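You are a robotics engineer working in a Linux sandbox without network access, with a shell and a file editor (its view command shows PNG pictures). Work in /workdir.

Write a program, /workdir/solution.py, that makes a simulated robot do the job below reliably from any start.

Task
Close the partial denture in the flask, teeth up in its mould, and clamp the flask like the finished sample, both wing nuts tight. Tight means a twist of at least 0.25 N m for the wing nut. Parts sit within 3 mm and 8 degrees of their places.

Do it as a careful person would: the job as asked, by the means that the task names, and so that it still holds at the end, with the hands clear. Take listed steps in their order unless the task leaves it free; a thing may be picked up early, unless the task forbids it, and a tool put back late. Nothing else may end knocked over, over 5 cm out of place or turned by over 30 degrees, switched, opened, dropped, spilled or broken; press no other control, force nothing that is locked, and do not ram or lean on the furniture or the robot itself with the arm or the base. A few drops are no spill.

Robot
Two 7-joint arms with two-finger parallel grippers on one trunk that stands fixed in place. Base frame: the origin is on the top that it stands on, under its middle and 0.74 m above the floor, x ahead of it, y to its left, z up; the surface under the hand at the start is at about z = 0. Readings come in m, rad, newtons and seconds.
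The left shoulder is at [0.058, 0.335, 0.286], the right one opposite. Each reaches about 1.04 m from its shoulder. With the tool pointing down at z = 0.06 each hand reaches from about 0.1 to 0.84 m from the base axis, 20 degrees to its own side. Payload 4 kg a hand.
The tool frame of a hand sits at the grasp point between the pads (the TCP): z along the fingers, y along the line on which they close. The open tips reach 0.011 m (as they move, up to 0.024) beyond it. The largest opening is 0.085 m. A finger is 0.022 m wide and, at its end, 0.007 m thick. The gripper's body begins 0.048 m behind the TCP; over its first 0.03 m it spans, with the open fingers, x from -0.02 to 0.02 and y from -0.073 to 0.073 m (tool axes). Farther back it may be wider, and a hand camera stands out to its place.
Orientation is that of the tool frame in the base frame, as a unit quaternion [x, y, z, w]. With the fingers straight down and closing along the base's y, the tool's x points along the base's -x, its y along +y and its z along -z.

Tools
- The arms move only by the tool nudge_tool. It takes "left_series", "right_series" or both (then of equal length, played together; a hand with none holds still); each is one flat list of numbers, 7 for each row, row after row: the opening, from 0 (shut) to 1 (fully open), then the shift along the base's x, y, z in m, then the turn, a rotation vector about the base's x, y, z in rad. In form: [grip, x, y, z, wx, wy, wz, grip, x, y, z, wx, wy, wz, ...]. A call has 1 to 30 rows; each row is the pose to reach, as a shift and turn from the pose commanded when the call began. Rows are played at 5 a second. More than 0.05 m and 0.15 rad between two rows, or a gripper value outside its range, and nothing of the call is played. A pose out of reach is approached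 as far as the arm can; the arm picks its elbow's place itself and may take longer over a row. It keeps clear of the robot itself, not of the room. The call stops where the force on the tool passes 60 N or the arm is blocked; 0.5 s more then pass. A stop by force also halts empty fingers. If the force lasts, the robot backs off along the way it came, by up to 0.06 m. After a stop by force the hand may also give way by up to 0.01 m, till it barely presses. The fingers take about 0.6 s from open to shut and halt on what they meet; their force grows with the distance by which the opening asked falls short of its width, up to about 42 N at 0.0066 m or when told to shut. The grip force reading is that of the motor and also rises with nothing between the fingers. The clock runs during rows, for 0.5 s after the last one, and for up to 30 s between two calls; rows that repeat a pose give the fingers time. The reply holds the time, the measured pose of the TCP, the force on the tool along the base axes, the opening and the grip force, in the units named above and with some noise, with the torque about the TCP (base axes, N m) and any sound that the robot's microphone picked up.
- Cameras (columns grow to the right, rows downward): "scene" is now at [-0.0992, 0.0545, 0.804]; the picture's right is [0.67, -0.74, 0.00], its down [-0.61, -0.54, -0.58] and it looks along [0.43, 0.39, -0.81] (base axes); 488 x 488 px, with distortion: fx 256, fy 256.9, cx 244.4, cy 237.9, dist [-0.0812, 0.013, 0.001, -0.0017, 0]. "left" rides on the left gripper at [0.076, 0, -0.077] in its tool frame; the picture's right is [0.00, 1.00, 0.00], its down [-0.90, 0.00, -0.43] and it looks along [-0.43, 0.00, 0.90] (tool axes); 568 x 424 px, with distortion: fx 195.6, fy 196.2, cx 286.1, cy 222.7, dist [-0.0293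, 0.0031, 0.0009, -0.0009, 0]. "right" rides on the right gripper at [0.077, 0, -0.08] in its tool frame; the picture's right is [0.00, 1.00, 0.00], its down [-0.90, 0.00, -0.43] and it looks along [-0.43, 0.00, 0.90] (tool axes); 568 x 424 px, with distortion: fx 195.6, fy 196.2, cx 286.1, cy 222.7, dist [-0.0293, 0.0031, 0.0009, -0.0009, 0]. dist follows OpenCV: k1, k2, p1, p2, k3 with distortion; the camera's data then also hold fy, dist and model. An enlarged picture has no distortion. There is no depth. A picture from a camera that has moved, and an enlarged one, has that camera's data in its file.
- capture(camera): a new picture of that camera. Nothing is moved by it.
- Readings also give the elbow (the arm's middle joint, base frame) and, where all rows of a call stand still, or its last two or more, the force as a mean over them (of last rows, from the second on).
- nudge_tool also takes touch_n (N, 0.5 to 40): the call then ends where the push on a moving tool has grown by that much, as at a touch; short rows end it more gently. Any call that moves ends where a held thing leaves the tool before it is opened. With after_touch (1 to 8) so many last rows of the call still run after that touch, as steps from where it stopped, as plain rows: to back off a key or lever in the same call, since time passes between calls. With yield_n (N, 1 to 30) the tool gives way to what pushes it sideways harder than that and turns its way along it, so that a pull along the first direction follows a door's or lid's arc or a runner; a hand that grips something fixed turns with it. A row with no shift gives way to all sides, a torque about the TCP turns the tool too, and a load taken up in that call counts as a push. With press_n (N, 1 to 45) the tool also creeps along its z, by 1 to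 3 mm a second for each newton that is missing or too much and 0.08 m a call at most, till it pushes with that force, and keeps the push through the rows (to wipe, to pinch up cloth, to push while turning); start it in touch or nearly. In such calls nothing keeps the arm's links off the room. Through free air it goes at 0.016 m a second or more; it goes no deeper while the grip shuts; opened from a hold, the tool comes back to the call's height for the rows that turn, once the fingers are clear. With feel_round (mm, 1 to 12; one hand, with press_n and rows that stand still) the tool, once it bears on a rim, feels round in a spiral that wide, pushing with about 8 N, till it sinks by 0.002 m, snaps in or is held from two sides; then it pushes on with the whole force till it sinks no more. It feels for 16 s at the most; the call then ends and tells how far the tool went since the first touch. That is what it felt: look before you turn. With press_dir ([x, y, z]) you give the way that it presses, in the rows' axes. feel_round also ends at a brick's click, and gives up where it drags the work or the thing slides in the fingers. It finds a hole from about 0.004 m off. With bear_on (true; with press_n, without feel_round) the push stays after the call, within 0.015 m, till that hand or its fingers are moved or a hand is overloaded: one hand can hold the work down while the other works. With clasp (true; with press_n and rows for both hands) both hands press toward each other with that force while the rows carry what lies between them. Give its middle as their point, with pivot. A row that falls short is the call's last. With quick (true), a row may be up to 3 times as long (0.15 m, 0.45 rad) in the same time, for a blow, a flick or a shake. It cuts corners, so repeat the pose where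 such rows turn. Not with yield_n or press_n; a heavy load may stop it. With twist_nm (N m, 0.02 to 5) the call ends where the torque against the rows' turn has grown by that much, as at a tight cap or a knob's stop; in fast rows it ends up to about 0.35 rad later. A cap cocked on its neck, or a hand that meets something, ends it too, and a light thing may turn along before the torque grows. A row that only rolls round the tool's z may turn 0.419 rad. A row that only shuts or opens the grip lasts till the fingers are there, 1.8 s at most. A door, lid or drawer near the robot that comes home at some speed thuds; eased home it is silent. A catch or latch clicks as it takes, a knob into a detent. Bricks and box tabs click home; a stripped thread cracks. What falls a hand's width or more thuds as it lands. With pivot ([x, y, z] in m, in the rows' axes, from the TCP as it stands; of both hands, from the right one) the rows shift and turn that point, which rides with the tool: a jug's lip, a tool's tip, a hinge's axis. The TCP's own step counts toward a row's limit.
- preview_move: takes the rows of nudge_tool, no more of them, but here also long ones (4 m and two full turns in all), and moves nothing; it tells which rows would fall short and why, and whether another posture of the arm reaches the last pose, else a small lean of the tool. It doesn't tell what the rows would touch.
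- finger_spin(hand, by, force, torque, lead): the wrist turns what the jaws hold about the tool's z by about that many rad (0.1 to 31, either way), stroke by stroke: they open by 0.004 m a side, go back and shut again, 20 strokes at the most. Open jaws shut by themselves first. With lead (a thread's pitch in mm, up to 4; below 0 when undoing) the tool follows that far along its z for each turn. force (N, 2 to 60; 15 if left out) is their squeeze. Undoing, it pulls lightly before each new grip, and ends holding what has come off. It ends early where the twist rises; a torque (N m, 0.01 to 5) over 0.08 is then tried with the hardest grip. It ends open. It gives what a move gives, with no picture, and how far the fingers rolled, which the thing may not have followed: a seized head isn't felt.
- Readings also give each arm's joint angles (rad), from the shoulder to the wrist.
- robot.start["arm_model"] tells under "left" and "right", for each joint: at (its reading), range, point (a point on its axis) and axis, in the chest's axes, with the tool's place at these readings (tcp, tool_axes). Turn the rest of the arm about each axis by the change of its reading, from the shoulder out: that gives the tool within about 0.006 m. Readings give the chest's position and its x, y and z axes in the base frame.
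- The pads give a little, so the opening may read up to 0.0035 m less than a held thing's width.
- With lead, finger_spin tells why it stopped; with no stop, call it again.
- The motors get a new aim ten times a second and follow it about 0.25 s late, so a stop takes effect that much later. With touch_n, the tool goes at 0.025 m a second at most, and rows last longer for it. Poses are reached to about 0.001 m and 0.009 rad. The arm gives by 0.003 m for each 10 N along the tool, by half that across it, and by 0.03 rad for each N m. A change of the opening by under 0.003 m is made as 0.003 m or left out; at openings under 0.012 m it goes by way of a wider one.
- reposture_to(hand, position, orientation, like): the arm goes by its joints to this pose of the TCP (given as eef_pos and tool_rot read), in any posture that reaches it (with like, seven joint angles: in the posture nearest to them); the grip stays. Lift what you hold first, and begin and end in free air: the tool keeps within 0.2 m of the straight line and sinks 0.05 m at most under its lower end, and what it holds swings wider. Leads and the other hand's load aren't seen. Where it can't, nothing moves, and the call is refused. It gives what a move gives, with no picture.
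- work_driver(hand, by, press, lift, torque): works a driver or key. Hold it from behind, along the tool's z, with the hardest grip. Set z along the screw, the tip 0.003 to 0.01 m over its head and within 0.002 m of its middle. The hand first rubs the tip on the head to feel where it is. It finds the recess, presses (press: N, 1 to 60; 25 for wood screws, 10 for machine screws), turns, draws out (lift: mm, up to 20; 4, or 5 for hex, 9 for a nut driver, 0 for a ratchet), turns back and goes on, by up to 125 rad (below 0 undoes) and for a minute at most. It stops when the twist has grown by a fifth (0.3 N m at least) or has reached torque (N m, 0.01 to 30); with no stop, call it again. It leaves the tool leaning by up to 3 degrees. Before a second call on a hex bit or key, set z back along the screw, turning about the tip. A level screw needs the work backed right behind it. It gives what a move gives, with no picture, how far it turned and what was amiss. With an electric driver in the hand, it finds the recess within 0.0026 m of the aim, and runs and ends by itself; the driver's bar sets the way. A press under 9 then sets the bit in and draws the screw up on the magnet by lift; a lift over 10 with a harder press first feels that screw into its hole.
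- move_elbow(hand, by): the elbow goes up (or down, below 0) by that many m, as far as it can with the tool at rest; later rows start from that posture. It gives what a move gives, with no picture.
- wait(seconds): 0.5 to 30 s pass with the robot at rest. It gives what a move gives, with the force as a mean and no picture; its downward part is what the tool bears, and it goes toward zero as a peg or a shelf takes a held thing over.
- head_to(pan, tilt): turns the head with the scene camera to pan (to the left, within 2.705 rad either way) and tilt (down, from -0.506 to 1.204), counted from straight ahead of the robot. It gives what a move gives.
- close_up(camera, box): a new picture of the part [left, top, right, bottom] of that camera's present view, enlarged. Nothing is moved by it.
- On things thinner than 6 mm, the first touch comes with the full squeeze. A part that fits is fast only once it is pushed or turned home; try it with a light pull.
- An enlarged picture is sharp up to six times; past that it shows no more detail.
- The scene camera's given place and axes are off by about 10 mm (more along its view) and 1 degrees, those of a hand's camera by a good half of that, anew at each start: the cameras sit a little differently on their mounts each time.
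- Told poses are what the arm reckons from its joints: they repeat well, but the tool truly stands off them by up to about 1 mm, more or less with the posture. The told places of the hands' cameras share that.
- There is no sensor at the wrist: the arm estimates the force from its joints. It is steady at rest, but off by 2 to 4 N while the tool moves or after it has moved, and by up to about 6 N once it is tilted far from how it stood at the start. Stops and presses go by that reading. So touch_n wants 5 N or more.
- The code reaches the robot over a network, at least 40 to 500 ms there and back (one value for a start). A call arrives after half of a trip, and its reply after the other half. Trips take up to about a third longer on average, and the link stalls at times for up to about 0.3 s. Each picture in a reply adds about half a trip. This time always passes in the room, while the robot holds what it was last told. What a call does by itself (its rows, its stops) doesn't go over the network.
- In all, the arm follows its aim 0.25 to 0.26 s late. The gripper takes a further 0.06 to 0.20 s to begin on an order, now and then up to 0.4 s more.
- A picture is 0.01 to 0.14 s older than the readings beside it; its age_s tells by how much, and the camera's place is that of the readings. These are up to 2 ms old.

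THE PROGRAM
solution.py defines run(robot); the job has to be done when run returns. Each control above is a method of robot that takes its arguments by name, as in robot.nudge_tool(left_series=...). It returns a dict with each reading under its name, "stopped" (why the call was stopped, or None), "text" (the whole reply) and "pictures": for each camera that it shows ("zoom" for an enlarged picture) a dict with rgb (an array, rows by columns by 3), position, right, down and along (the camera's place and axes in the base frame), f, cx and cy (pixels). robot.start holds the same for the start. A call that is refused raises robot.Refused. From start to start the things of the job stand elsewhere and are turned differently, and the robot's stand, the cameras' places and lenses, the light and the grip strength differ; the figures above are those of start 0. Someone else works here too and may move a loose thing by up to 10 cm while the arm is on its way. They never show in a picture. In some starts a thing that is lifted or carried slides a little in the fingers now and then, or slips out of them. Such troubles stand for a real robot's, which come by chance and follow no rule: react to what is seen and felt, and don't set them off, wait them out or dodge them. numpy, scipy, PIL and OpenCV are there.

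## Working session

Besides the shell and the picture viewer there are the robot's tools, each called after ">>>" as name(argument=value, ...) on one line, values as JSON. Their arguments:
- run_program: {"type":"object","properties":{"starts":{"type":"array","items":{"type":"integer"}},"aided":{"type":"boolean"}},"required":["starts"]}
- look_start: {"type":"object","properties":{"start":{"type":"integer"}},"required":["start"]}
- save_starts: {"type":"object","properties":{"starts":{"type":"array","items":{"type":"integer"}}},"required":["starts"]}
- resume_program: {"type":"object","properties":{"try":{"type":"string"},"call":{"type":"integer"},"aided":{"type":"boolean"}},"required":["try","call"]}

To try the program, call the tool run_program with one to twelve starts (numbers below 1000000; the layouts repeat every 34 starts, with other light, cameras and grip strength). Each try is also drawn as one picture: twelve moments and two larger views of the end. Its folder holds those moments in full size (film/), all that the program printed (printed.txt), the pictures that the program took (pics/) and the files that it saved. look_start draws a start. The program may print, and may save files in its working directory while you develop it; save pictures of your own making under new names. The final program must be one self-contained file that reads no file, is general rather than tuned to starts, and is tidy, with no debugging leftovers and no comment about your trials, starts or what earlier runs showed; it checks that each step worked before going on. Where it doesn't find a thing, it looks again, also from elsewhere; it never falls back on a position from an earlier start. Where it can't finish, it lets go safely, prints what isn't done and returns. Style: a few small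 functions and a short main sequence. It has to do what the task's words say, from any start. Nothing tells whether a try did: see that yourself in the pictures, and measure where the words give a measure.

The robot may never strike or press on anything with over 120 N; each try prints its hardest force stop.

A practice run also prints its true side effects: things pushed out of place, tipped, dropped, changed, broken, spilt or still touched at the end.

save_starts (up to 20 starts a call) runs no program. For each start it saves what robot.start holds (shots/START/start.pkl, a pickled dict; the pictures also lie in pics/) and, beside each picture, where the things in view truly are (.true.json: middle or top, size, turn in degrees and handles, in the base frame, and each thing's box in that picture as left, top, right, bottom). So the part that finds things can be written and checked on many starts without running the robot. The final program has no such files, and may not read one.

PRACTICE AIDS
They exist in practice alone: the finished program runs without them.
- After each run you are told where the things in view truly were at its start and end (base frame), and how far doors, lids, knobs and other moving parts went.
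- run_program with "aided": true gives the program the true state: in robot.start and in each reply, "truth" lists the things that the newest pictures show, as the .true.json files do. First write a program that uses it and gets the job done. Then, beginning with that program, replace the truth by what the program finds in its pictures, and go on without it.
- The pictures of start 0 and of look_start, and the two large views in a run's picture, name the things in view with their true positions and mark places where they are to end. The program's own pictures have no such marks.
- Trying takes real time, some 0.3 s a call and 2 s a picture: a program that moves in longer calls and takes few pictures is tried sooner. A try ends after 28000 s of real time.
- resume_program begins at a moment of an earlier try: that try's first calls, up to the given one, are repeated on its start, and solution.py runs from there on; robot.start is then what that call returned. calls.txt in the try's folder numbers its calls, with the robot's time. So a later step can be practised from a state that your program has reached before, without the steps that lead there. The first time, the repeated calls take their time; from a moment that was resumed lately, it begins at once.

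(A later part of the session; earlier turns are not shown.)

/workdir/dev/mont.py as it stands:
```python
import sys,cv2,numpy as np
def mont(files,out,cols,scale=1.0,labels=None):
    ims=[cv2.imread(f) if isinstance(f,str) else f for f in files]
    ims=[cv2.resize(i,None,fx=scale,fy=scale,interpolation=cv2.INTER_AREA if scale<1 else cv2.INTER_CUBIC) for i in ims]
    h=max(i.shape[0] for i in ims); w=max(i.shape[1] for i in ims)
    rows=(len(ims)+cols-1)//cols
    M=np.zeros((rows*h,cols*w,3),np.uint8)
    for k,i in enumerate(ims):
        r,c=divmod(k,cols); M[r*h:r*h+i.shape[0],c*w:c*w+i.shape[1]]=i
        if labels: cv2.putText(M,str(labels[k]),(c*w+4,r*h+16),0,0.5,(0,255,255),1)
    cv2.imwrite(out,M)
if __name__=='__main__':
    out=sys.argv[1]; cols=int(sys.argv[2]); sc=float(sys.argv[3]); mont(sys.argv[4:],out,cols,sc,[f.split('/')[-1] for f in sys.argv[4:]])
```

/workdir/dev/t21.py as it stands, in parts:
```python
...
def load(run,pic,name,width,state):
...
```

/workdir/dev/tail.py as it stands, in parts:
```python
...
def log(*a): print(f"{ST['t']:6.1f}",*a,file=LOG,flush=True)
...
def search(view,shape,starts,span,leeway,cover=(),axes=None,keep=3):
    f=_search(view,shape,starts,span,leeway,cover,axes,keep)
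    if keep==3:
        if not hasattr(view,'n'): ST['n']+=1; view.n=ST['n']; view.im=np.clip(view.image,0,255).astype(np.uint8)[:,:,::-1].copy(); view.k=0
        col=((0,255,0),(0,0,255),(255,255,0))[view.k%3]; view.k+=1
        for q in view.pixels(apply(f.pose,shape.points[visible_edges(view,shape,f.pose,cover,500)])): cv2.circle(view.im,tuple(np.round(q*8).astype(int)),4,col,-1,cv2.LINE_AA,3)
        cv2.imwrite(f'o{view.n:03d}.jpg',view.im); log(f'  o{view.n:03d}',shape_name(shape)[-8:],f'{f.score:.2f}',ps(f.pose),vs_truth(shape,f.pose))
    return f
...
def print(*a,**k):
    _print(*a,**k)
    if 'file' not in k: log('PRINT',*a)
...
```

```bash
cd /workdir && sed -n 226,262p runs/035_start43/log.txt | cut -c1-190 | awk '/preview/{n++; if(n%4!=1) next} {print}'; cat dev/t12.py; grep -h -B1 -A3 "MOVE wing nut .* setup" runs/03[45]_start*/log.txt | grep -c MOVE; python - <<'E'
import glob,re
for f in sorted(glob.glob('/workdir/runs/03[45]_start*/log.txt')):
    L=[l for l in open(f) if 'preview:' not in l]
    for i,l in enumerate(L):
        if 'MOVE wing nut' in l and 'setup' in l:
            nxt=next((x for x in L[i+1:] if 'PRINT' in x or 'picked' in x),'')
            o=next((x for x in L[i+1:i+6] if re.search(r'o\d+ wing nut',x)),'')
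            print(f[14:25],re.search(r'w\d+ r\S+ tw\S+ lean\S+',l).group(),o[o.find('nut')+4:o.find('nut')+8],o[o.find('err'):].strip(),'|',nxt[7:].strip()[:50])
E
```

```text
 687.0   at left [191.3 -305.9 80.0 | 21.3 20.1 179.8] [ 83.  61.  36.  59. -53.  76. -66.] elbow 0.49
 687.0   o050 wing nut 0.25 [158.9 -310.5 8.5 | 130.6 0.0 90.0] err [-0.1  0.3 -0.5] yaw -5 tilt 90
 687.0 PRINT Trouble: the wing nut is not where it was
 693.4   at left [182.6 -210.5 210.3 | 51.6 0.0 -179.7] [ 104.   46.   56.   72.  -37.   81. -102.] elbow 0.57
 703.0   at left [190.1 -264.8 210.0 | -36.5 0.1 -179.9] [ 56.  58. -63.  54.  49.  90. -66.] elbow 0.51
 703.0     preview: left hand would fall short: row 2, 3, 14, 15 (row 2: the arm would meet the other arm; short by 0.025 m and 0.0 rad; no clear posture reaches the last pose from here; it 
 705.3     reply move_elbow ['left hand out of reach, approached as far as the arm can: row 1']
 705.3     preview: left hand would fall short: row 2, 3, 14, 15 (row 2: the arm would meet the other arm; short by 0.025 m and 0.0 rad; no clear posture reaches the last pose from here; it 
 707.6     reply move_elbow ['left hand out of reach, approached as far as the arm can: row 1']
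 707.6     preview: left hand would fall short: row 2, 3, 15 (row 2: the arm would meet the other arm; short by 0.025 m and 0.0 rad; no clear posture reaches the last pose from here; it does
 707.6 ANY2 wing nut 2 533 0.92 [158.3 -311.8 9.0 | 138.5 15.9 100.5] err [-1.5 -0.4 -1.9] yaw 2 tilt 90 (real 868s)
 707.6 STATE 461
 707.6     preview: left hand would fall short: row 15 (row 15: the arm would meet the robot's body; short by 0.007 m and 0.017 rad; no clear posture reaches the last pose from here; it does
 707.6     preview: left hand would fall short: row 2, 3 (row 2: the arm would meet the other arm; short by 0.025 m and 0.0 rad; another posture of the arm reaches the last pose)
 707.6     preview: left hand would fall short: row 2, 3 (row 2: the arm would meet the other arm; short by 0.025 m and 0.0 rad; another posture of the arm reaches the last pose)
 707.6     preview: left hand would fall short: row 2 (row 2: the arm would meet the other arm; short by 0.025 m and 0.0 rad; another posture of the arm reaches the last pose)
# offline planning on the true layouts with a kinematic stand-in for the robot
exec(open('/workdir/dev/t7.py').read().split("if __name__")[0].replace("make_way=lambda *a:None; ","").replace("; Arm.reaches=lambda s,*p:True",""))
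exec(open('/workdir/dev/x_rep.py').read().split('def run')[0])
class Fake:
    class Refused(Exception): pass
    def __init__(s,k): s.start=pickle.load(open(f'/workdir/shots/{k}/start.pkl','rb')); s.r={k:v for k,v in s.start.items() if k.startswith(('left_','right_'))}; s.prev=0; s.low=1
    def arm(s,k): n=next(x for x in k if x.endswith('_series')); a=Arm(s,n[:-7]); a.readings=s.r; return a,np.array(k[n]).reshape(-1,7)
    def go(s,a,rows):
        P=[]; last=np.zeros(6)
        for r in rows[:,1:]:
            n=int(max(norm(r[:3]-last[:3])/.05,norm(r[3:]-last[3:])/.3))+1; p0=changed(a.pose,last)
            P+=between(p0,changed(a.pose,r),.05,.2); last=r
        F=a.foresee(a.joints,P); R=a.model['range']; ok=((F[:,:7]>=R[:,0]-.03)&(F[:,:7]<=R[:,1]+.03)).all()
        return P[-1],F,ok
    def put(s,a,T,q,e):
        n=a.name; s.r=dict(s.r); s.r[n+'_eef_pos']=T[:3,3]; s.r[n+'_tool_rot']=Rot.from_matrix(T[:3,:3]).as_quat(); s.r[n+'_joint angles']=q
        b=-a.side*q[0]; s.r[n+'_elbow']=np.r_[a.column+.421*np.sin(q[1])*np.array([np.cos(b),np.sin(b)]),e]
    def nudge_tool(s,**k):
        a,rows=s.arm(k); T,F,ok=s.go(a,rows); s.low=min(s.low,F[:,7].min())
        if not ok: print('   limit!',np.degrees(F[-1,:7]).round())
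        s.put(a,T,F[-1,:7],F[-1,7]); return dict(s.r,stopped=None)
    def preview_move(s,**k):
        s.prev+=1; a,rows=s.arm(k); return dict(text='every row is in reach' if s.go(a,rows)[2] else 'no')
    def move_elbow(s,hand,by):
        a=Arm(s,hand); a.readings=s.r; q=a.posture(a.pose); q[6]=a.joints[6]+wrap(q[6]-a.joints[6]); F=a.foresee(q,[a.pose]); s.put(a,a.pose,F[-1,:7],F[-1,7]); return dict(s.r,stopped=None)
def carry(b,p,m):
    a=m.arm; a.opening=min(WIDEST,m.grip.width+SPARE); T=p.pose@m.grip.pose; travel(b,a,raised(T,HOVER)); a.move(T); a.load,a.grip=p,m.grip; a.move(raised(T,.015))
    travel(b,a,raised(m.goal@m.grip.pose,.012 if m.result is not None else .112-m.goal[2,3])); a.move(m.goal@m.grip.pose); a.load=None; a.move(raised(a.pose,.04))
if __name__=='__main__':
  for k in map(int,sys.argv[1:]):
    R=Fake(k); b=setup(k,R); t=time.time(); choose_worker(b); out=[]
    for a in b.arms: make_way(b,a)
    for p in b.parts:
        for i in range(5):
            if p.seated or (p is b.clamp and can_work(b.room([p]),b.worker,p.pose)): break
            try:
                m=next_move(b,p); q=m.arm.polar(p.pose@m.grip.pose); e=m.arm.polar(m.goal@m.grip.pose); carry(b,p,m)
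            except Trouble as e:
                out.append(p.kind.name[-4:]+' FAIL '+str(e)); p.seated=True; p.pose=p.seat if p.base else p.pose
                for a in b.arms: a.load=None
                break
            if m.result is None: p.pose=m.goal; p.seated=True
            else:
                out.append(f"{p.kind.name[-4:] if m.goal is m.result or np.allclose(m.goal,m.result) else 'UP'}:{m.arm.name[0]} w{m.grip.width*1e3:.0f} l{np.degrees(q[4]):.0f} t{np.degrees(q[3]):.0f}>{np.degrees(e[3]):.0f} d{norm(m.goal[:2,3]-p.pose[:2,3])*100:.0f}")
                p.pose=m.result
    print(k,b.worker.name[0],round(time.time()-t),R.prev,round(R.low,2),'; '.join(out),flush=True)
41
034_start13 w40 r0.25 tw85 lean60 0.74 err [-0.4 -1.8 -0.3] yaw -0 tilt 90 | PRINT Trouble: the fingers did not close on the wi
034_start13 w40 r0.43 tw-88 lean-20 0.72 err [-1.4 -0.9 -0.4] yaw 0 tilt 90 | picked w 0.04
034_start13 w40 r0.63 tw41 lean45 0.74 err [-1.1 -0.3 -0.5] yaw -0 tilt 90 | picked w 0.04
034_start2/ w40 r0.30 tw-120 lean-20 0.67 err [ 0.4  0.9 -0.2] yaw -0 tilt 90 | picked w 0.0399
034_start2/ w40 r0.42 tw108 lean-20 0.66 err [ 1.6 -1.1 -0.2] yaw 0 tilt 90 | picked w 0.0399
034_start23 w40 r0.47 tw-35 lean-20 0.64 err [ 0.2  1.3 -0.6] yaw 0 tilt 90 | picked w 0.04
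034_start23 w40 r0.47 tw-7 lean-20 0.38 err [-1.   1.2 -0.5] yaw 4 tilt 90 | PRINT Trouble: the wing nut is not where it was
034_start23 w40 r0.57 tw-1 lean-41 0.50 err [-0.   2.6  0.3] yaw 1 tilt 90 | PRINT Trouble: the fingers did not close on the wi
034_start23 w40 r0.48 tw-1 lean-21 0.37 err [-0.   2.1  0.2] yaw -3 tilt 90 | PRINT Trouble: the wing nut is not where it was
034_start23 w40 r0.46 tw11 lean-20 0.56 err [-1.7  1.  -0.5] yaw 181 tilt 90 | picked w 0.04
034_start30 w40 r0.30 tw-62 lean-20 0.64 err [-2.6  1.  -0.3] yaw -0 tilt 90 | picked w 0.04
034_start30 w40 r0.55 tw-49 lean-20 0.70 err [-0.8  0.8 -0.2] yaw 1 tilt 90 | picked w 0.04
034_start59 w40 r0.42 tw-20 lean-20 0.67 err [-1.5 -0.4 -0.1] yaw -0 tilt 90 | picked w 0.04
034_start59 w40 r0.58 tw-11 lean-20 0.69 err [-1.8  0.1 -0.2] yaw 0 tilt 90 | picked w 0.04
034_start8/ w40 r0.52 tw3 lean-20 0.59 err [ 1.  -0.2 -0.3] yaw -0 tilt 90 | picked w 0.04
034_start8/ w40 r0.42 tw-108 lean-20 0.72 err [ 0.5 -0.9 -0.3] yaw 0 tilt 90 | picked w 0.04
035_start11 w40 r0.56 tw88 lean30 0.55 err [ 1.   0.8 -0.3] yaw 0 tilt 90 | picked w 0.0399
035_start11 w40 r0.59 tw-15 lean-20 0.66 err [ 1.4 -0.6 -0.4] yaw 0 tilt 90 | picked w 0.0399
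035_start13 w40 r0.34 tw-75 lean-20 0.72 err [-1.  -1.2 -0.4] yaw -0 tilt 90 | picked w 0.04
035_start13 w40 r0.30 tw77 lean-20 0.70 err [ 0.4 -0.3 -0.5] yaw 0 tilt 90 | picked w 0.04
035_start17 w40 r0.36 tw84 lean-20 0.65 err [ 0.3 -0.5 -0.3] yaw 1 tilt 90 | picked w 0.04
035_start17 w40 r0.52 tw23 lean-20 0.38 err [-1.7  0.  -0.4] yaw 3 tilt 90 | PRINT Trouble: the wing nut is not where it was
035_start17 w40 r0.58 tw52 lean-20 0.66 err [-1.2 -1.  -0.2] yaw 180 tilt 90 | picked w 0.04
035_start19 w40 r0.41 tw89 lean-20 0.72 err [-0.2 -0.3 -0.4] yaw 1 tilt 90 | picked w 0.04
035_start19 w40 r0.45 tw-55 lean-20 0.75 err [ 1.4  0.2 -0.3] yaw -0 tilt 90 | picked w 0.04
035_start23 w40 r0.47 tw-7 lean-20 0.56 err [-1.1  1.4 -0.6] yaw -0 tilt 90 | picked w 0.04
035_start23 w40 r0.47 tw-35 lean-20 0.63 err [-1.1  1.1 -0.6] yaw 1 tilt 90 | picked w 0.04
035_start25 w40 r0.58 tw-11 lean-20 0.70 err [-1.  -1.1 -0.4] yaw 0 tilt 90 | picked w 0.0402
035_start25 w40 r0.34 tw-75 lean-20 0.70 err [-0.5 -0.3 -0.3] yaw -0 tilt 90 | picked w 0.0402
035_start27 w40 r0.28 tw-22 lean-20 0.64 err [-1.8 -0.6 -0.2] yaw 0 tilt 90 | picked w 0.0401
035_start27 w40 r0.29 tw-51 lean-20 0.65 err [-1.  -0.1 -0.2] yaw -0 tilt 90 | picked w 0.0401
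035_start31 w40 r0.37 tw-89 lean30 0.49 err [ 1.2 -0.1 -0.4] yaw 0 tilt 90 | picked w 0.04
035_start31 w40 r0.45 tw111 lean-20 0.62 err [ 0.3  1.2 -0.3] yaw 0 tilt 90 | picked w 0.04
035_start33 w40 r0.45 tw36 lean-20 0.04 err [10.2 99.5 -0.5] yaw -49 tilt 90 | PRINT Trouble: the wing nut is not where it was
035_start33 w40 r0.46 tw-75 lean-20 0.59 err [-0.4  0.5 -0.3] yaw -0 tilt 90 | picked w 0.0399
035_start33 w40 r0.48 tw24 lean-20 0.58 err [-1.9 -0.4 -0.3] yaw 0 tilt 90 | picked w 0.0399
035_start43 w40 r0.25 tw-109 lean-20 0.72 err [-1.4 -1.  -0.5] yaw 0 tilt 90 | picked w 0.04
035_start43 w40 r0.33 tw5 lean-40 0.59 err [ 2.  -0.6 -0.6] yaw 0 tilt 90 | PRINT Trouble: the fingers did not close on the wi
035_start43 w40 r0.64 tw90 lean-20 0.25 err [-0.1  0.3 -0.5] yaw -5 tilt 90 | PRINT Trouble: the wing nut is not where it was
035_start5/ w40 r0.59 tw-88 lean-20 0.65 err [-1.8  0.6 -0.1] yaw 0 tilt 90 | picked w 0.0399
035_start5/ w40 r0.51 tw69 lean-20 0.56 err [-0.3 -1.4 -0.2] yaw 0 tilt 90 | picked w 0.0399
```

```bash
cd /workdir && grep -n -A9 "wing nut 0.38" runs/035_start17/log.txt | grep -v preview | cut -c1-160; f=$(grep "wing nut 0.38" runs/035_start17/log.txt | awk '{print $2}'); grep -B3 "does not sit in the f" runs/035_start5/log.txt runs/035_start11/log.txt | cut -c1-170; grep -B3 -A3 "not to be seen" runs/035_start33/log.txt | cut -c1-170; g=$(grep -B1 "does not sit in the f" runs/035_start5/log.txt | head -1 | awk '{print $2}'); h=$(grep -B1 "does not sit in the f" runs/035_start11/log.txt | head -1| awk '{print $2}'); k=$(grep -B1 "not to be seen" runs/035_start33/log.txt | head -1| awk '{print $2}'); python dev/mont.py /tmp/m.png 3 0.9 runs/035_start17/$f.jpg runs/035_start43/o050.jpg runs/034_start23/o045.jpg runs/035_start5/$g.jpg runs/035_start11/$h.jpg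 runs/035_start33/$k.jpg
```

```text
259: 915.6   o053 wing nut 0.38 [468.8 -338.3 8.6 | 142.1 -0.0 90.0] err [-1.7  0.  -0.4] yaw 3 tilt 90
260- 915.6 PRINT Trouble: the wing nut is not where it was
261- 924.1   at right [438.8 -304.1 210.5 | 131.5 0.2 179.8] [-37.  26. -57. 106.  24.  61. 103.] elbow 0.67
262- 930.4   at right [493.6 -306.1 209.6 | 43.5 0.0 -179.7] [-19.  26. -32.  96.  15.  62.  26.] elbow 0.66
263- 935.3   at right [493.7 -362.2 210.1 | -44.8 -0.1 179.5] [-10.  23.  -8.  96.   4.  61. -44.] elbow 0.67
264- 940.3   at right [437.9 -364.0 210.0 | -132.5 0.1 -179.6] [   2.   16.    9.  108.   -3.   57. -124.] elbow 0.69
265- 940.3 ANY2 wing nut 4 602 0.94 [469.5 -337.3 11.1 | -41.2 12.8 -89.4] err [-0.6  0.6  2.2] yaw 180 tilt 90 (real 1024s)
266- 940.3 STATE 541
268- 972.9   at right [474.3 -330.3 85.2 | -41.2 -2.3 -179.7] [ -8.  32. -12. 112.  13.  35. -54.] elbow 0.64
runs/035_start5/log.txt- 189.5   sank 5.5 of 12.3 True [0.9, 0.8, -0.8]
runs/035_start5/log.txt- 191.1   sank 0.4 of 6.8 True [2.2, 1.0, -2.5]
runs/035_start5/log.txt- 192.3   o010 denture 0.33 [424.2 555.3 40.9 | -89.4 14.7 0.2] err [ 0.2 -0.7  1.3] yaw -1 tilt 0
runs/035_start5/log.txt: 192.3 PRINT Trouble: the denture does not sit in the fingers as it should
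--
runs/035_start11/log.txt- 459.3   sank 7.2 of 17.8 True [0.0, -1.9, 1.1]
runs/035_start11/log.txt- 460.8   sank 0.5 of 10.6 True [0.1, -1.0, 0.1]
runs/035_start11/log.txt- 461.8   o049 wing nut 0.26 [508.9 652.9 89.8 | 107.6 -10.1 0.4] err [ -0.5   2.1 -11.8] yaw 2 tilt 2
runs/035_start11/log.txt: 461.8 PRINT Trouble: the wing nut does not sit in the fingers as it should
1278.9   turn 14 slack -53 T 0.77 F [-0.1, -1.4, 7.6] w 0.0175 tw -60
1281.9   o083 sure bar 0.53 [472.2 314.2 67.0 | 111.2 -0.0 0.1] err [ 1.2 -2.8  0.2] yaw 0 tilt 0
1281.9   o083 wing nut 0.30 [448.5 371.2 76.7 | -16.8 -0.2 0.0] err [-1.6 -0.8  0.2] yaw 6 tilt 0
1281.9 PRINT Trouble: a nut is not to be seen on its stud
1286.1 PRINT The denture is closed in the flask, and both wing nuts are tight.
1298.0   at left [266.2 613.0 329.1 | 144.1 -0.2 -179.8] [-37.   6.  18.  97.  -2.  78. -88.] elbow 0.7
1298.0 END real 1594 calls 699 previews 92
```

View /tmp/m.png

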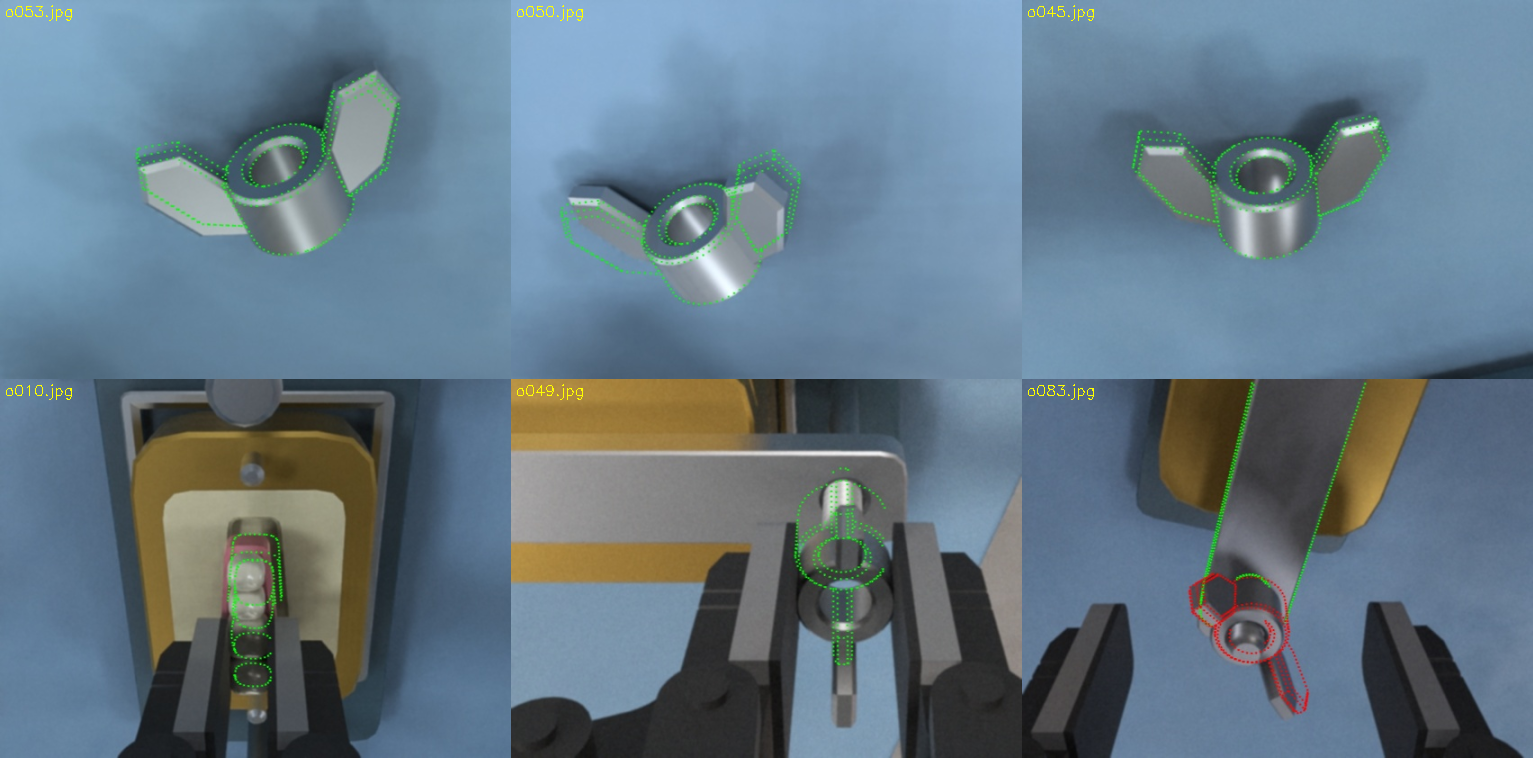

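```bash
cd /workdir; grep -B16 "does not sit in the f" runs/035_start5/log.txt | cut -c1-170;echo; grep -B15 -A14 "does not sit in the f" runs/035_start11/log.txt | grep -v preview | cut -c1-170
```

```text
 152.9 MOVE denture left seat w10 r0.36 tw-81 lean-0 -> r0.42 tw61 [424.5 552.5 30.3 | -87.8 0.0 0.0] (real 257s, previews 18)
 160.3   at left [245.9 639.6 87.3 | -22.6 0.1 179.8] [-83.  32. -33. 119.  28.  37.  54.] elbow 0.65
 160.3   o006 denture 0.72 [250.7 638.7 0.1 | 155.7 -0.0 0.0] err [-2.3 -0.3 -0.2] yaw 1 tilt 0
 160.3      lead denture 0.41 err [-2.3 -0.3 -0.2] yaw 1 tilt 0
 167.7   o007 denture 0.69 [250.5 638.0 0.1 | 156.0 0.0 -0.0] err [-2.5  0.  -0.2] yaw 0 tilt 0
 169.6   picked w 0.0095
 176.2   at left [424.1 545.9 144.5 | 91.6 0.2 -180.0] [-30.  27.   1. 105.  -1.  49. -60.] elbow 0.66
 176.2   o008 denture 0.44 [423.7 554.0 113.0 | -85.9 7.0 0.0] err [-0.3 -0.9  1.6] yaw 2 tilt 0
 176.2      held [6.7 1.0 32.6 | 179.6 -0.4 -179.9] -> [6.2 -0.3 32.6 | 177.6 -0.3 180.0] err [-0.4 -2.   0.6] yaw 2 tilt 0
 176.2   o008 ask half 0.75 [424.6 552.2 12.5 | -87.8 -0.1 -0.0] err [-1.4 -0.8  0.5] yaw 0 tilt 0
 184.5   o009 denture 0.41 [425.5 553.5 39.2 | -90.6 5.5 0.1] err [ 0.4 -1.2  0.9] yaw -1 tilt 1
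 184.5      held [6.7 1.0 32.6 | 179.6 -0.4 -179.9] -> [6.6 0.6 32.5 | 180.0 -0.8 -179.7] err [ 0.5 -1.8  0.3] yaw -0 tilt 1
 184.5   o009 ask half 0.76 [424.3 552.3 12.4 | -87.8 -0.0 -0.0] err [-1.7 -0.7  0.4] yaw 0 tilt 0
 189.5   sank 5.5 of 12.3 True [0.9, 0.8, -0.8]
 191.1   sank 0.4 of 6.8 True [2.2, 1.0, -2.5]
 192.3   o010 denture 0.33 [424.2 555.3 40.9 | -89.4 14.7 0.2] err [ 0.2 -0.7  1.3] yaw -1 tilt 0
 192.3 PRINT Trouble: the denture does not sit in the fingers as it should

 436.6   at left [517.5 458.3 83.8 | -0.1 -0.1 179.9] [-24.  38. -12.  98.  10.  44.   7.] elbow 0.62
 436.6   o045 wing nut 0.61 [519.5 459.5 0.0 | 1.4 -0.0 0.0] err [ 1.5 -0.5 -0.5] yaw 1 tilt 0
 444.0   o046 wing nut 0.69 [519.3 458.9 0.0 | 1.3 0.0 0.0] err [ 1.3 -0.1 -0.5] yaw 1 tilt 0
 445.4   picked w 0.0168
 450.1   at left [509.7 649.6 140.8 | 108.0 0.1 179.9] [-26.  42.  17.  78. -13.  62. -63.] elbow 0.6
 450.1   o047 wing nut 0.62 [510.5 650.2 113.7 | 107.8 -0.2 0.0] err [0.6 2.1 2.2] yaw 2 tilt 0
 450.1      held [0.3 0.3 29.3 | 0.0 -0.1 -179.7] -> [-1.2 0.9 29.1 | 0.1 -0.3 -179.8] err [1.  0.8 0.2] yaw 2 tilt 0
 450.1   o047 sure bar 0.65 [455.2 632.5 66.9 | 17.4 0.0 -0.1] err [1.2 0.5 0. ] yaw 0 tilt 0
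 455.2   o048 wing nut 0.64 [509.8 650.8 101.0 | 107.8 -0.6 -0.1] err [0.8 1.7 1.5] yaw 2 tilt 0
 455.2      held [0.3 0.3 29.3 | 0.0 -0.1 -179.7] -> [-0.7 0.9 29.2 | 0.1 -0.3 -179.8] err [1.1 0.8 0.1] yaw 2 tilt 0
 455.2   o048 sure bar 0.65 [455.1 632.6 66.9 | 17.5 0.0 -0.1] err [1.1 0.6 0.1] yaw 0 tilt 0
 459.3   sank 7.2 of 17.8 True [0.0, -1.9, 1.1]
 460.8   sank 0.5 of 10.6 True [0.1, -1.0, 0.1]
 461.8   o049 wing nut 0.26 [508.9 652.9 89.8 | 107.6 -10.1 0.4] err [ -0.5   2.1 -11.8] yaw 2 tilt 2
 461.8 PRINT Trouble: the wing nut does not sit in the fingers as it should
 466.2   at left [442.5 717.9 41.6 | 80.3 -0.4 179.7] [-40.  48.  10.  85. -10.  47. -27.] elbow 0.56
 467.7   sank 14.1 of 13.5 False [1.0, -1.1, 2.0]
 470.1 STATE 344
 472.2   at left [443.4 718.6 84.5 | 80.3 0.0 -179.8] [-39.  45.  11.  83.  -9.  53. -28.] elbow 0.58
 472.2   o050 wing nut 0.50 [444.1 717.4 0.0 | 77.0 -0.0 -0.0] err [ 1.1  0.5 -0.5] yaw -1 tilt 0
 479.4   o051 wing nut 0.63 [445.4 716.9 0.0 | 77.0 0.1 -0.4] err [ 1.3 -0.1 -0.5] yaw -1 tilt 1
 480.8   picked w 0.0168
 483.7   at left [510.0 649.2 141.8 | 107.2 0.2 -179.7] [-25.  42.  19.  78. -14.  63. -61.] elbow 0.6
 483.7   o052 wing nut 0.66 [510.7 649.8 112.9 | 107.3 0.2 -0.0] err [0.7 0.8 0.4] yaw -2 tilt 0
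 483.7      held [0.5 0.8 29.4 | 0.1 0.2 180.0] -> [0.1 1.0 29.3 | 0.0 0.0 179.7] err [ 0.8  0.5 -0. ] yaw -2 tilt 0
 483.7   o052 sure bar 0.64 [455.3 632.6 66.8 | 17.5 0.0 -0.1] err [ 1.3  0.6 -0. ] yaw 0 tilt 0
 488.7   o053 wing nut 0.64 [510.5 650.4 100.9 | 107.8 -0.0 -0.1] err [0.5 0.4 0.4] yaw -1 tilt 0
 488.7      held [0.5 0.8 29.4 | 0.1 0.2 180.0] -> [-0.2 0.8 29.3 | 0.1 -0.2 179.7] err [ 0.7 -0.2 -0.5] yaw -1 tilt 0
```

```bash
cd /workdir && cat > dev/t22.py <<'E'
# in-hand errors relative to the base, in the tool's axes, from the logs
import glob,re,sys,numpy as np
np.set_printoptions(precision=1,suppress=True)
num=lambda s:np.array([float(x) for x in re.findall(r'-?\d+\.?\d*',s)])
for f in sorted(sum([glob.glob(f'/workdir/runs/{p}/log.txt') for p in sys.argv[1:]],[])):
    L=[l for l in open(f) if 'preview:' not in l]
    for i,l in enumerate(L):
        if ' held [' in l and 'err' in l and 'err' in L[i+1]:
            nxt=next((x for x in L[i+2:i+4] if 'sank' in x),None)
            a,b=[num(x) for x in re.findall(r'\[([^\]]*\|[^\]]*)\]',l)]; e=num(re.search(r'err \[(.*?)\]',l)[1]); eb=num(re.search(r'err \[(.*?)\]',L[i+1])[1])
            name=L[i-1].split()[2:4]; yaw=np.radians(num(re.search(r'\[(.*?)\]',L[i-1])[1])[3]); d=e-eb
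            if nxt:
                s=num(nxt[7:]); bad=abs(d).max()>1.2 or s[1]-s[0]>4.8
                if bad: print(f[14:25],l[:7],name[0][-7:].ljust(7),'slide',(b-a)[[0,2,4]],'rel',np.array([d[0]*np.cos(yaw)+d[1]*np.sin(yaw),-d[0]*np.sin(yaw)+d[1]*np.cos(yaw),d[2]]),l.split()[-1],'gap',round(s[1]-s[0]-3,1))
                else: globals()['n']=globals().get('n',0)+1
print('good',n)
E
python dev/t22.py '035*'
```

```text
035_start11  252.3  wing    slide [ 0.  -1.7  0.3] rel [1.  0.6 1.5] 0 gap 1.5
035_start11  455.2  wing    slide [-1.  -0.1 -0.2] rel [ 0.2 -0.1  0. ] 0 gap 7.6
035_start17  589.5  sure    slide [-0.1  0.1  0. ] rel [ 0.9  0.8 -0.9] 0 gap -0.3
035_start19  209.8  ask     slide [0.2 0.1 0.3] rel [1.5 0.6 0.1] 0 gap 0.1
035_start19  494.5  wing    slide [-0.3  3.6  0.4] rel [ 1.6 -0.2 -1.2] 1 gap 7.4
035_start31  286.8  ask     slide [-0.1  0.  -0.4] rel [-1.5 -0.4  0.4] 0 gap 0.1
035_start31 1060.9  wing    slide [0.2 4.2 0.8] rel [ 1.1  0.  -1.3] 1 gap -1.1
035_start33  206.2  denture slide [0.1 1.8 0.7] rel [-2.  -0.1 -1.6] 1 gap -1.7
035_start33  426.1  sure    slide [-0.2  1.   1. ] rel [ 0.6 -0.2 -1.9] 1 gap -1.3
035_start43  170.4  denture slide [ 0.   0.  -0.3] rel [-0.3  1.5  0. ] 0 gap 3.3
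035_start43  179.7  denture slide [ 0.  -0.1 -0.4] rel [1.2 1.4 0. ] 3 gap 2.5
035_start43  416.0  sure    slide [0.5 0.  0.1] rel [-0.3  0.  -0.4] 0 gap 24.3
035_start5/  184.5  denture slide [-0.1 -0.1 -0.4] rel [ 1.1  2.2 -0.1] 1 gap 3.8
good 65
```

```bash
cd /workdir && python - <<'E'
import pickle,numpy as np
from numpy.linalg import inv
from scipy.spatial.transform import Rotation as R
np.set_printoptions(precision=2,suppress=True,linewidth=200)
D=pickle.load(open('runs/035_start5/views1.pkl','rb'))
for d in D[:14]:
    m=inv(d['tool'])@d['camera']; print(d['tool'][:3,3]*1e3,m[:3,3]*1e3,R.from_matrix(m[:3,:3]).as_rotvec()*1e3)
s=pickle.load(open('runs/035_start5/start.pkl','rb')); print(s['left_tool_rot'],s['left_eef_pos'],{k:v for k,v in s['pictures']['left'].items() if k!='rgb'})
E
```

```text
[-199.9  564.2  330.3] [ 74.71   4.45 -80.11] [-349.53 -345.13 1546.48]
[-199.9  564.2  330.3] [ 74.71   4.45 -80.11] [-349.53 -345.13 1546.48]
[-199.9  564.2  330.3] [ 74.71   4.45 -80.11] [-349.53 -345.07 1546.54]
[-199.9  564.2  330.3] [ 74.71   4.45 -80.11] [-349.52 -345.12 1546.55]
[-199.9  564.2  330.3] [ 74.71   4.45 -80.11] [-349.54 -345.13 1546.58]
[-199.9  564.2  330.3] [ 74.71   4.45 -80.11] [-349.54 -345.13 1546.58]
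[ 23.1 677.2 329.5] [ 74.35   4.05 -80.26] [-348.25 -344.9  1545.1 ]
[ 23.1 677.2 329.5] [ 74.35   4.05 -80.26] [-348.09 -344.89 1545.24]
[ 23.1 677.2 329.5] [ 74.35   4.05 -80.26] [-347.95 -344.84 1545.19]
[ 23.1 677.2 329.5] [ 74.35   4.05 -80.26] [-347.87 -344.91 1545.19]
[ 23.1 677.2 329.5] [ 74.35   4.05 -80.26] [-347.91 -344.87 1545.2 ]
[ 23.1 677.2 329.5] [ 74.35   4.05 -80.26] [-348.   -344.89 1545.18]
[265.9 614.  330.2] [ 73.86   3.67 -80.02] [-349.94 -347.47 1544.48]
[265.9 614.  330.2] [ 73.92   3.75 -80.02] [-349.8  -347.42 1544.59]
[-0.001, 1.0, 0.0, 0.0] [0.1678, 0.6625, 0.3254] {'position': array([0.09, 0.66, 0.41]), 'right': array([-0.,  1., -0.]), 'down': array([0.9 , 0.  , 0.43]), 'along': array([ 0.43, -0.  , -0.9 ]), 'f': 195.6, 'cx': 286.1, 'cy': 222.7, 'fy': 196.2, 'dist': array([-0.03,  0.  ,  0.  , -0.  ,  0.  ]), 'model': 'radial', 'age_s': 0.019}
```

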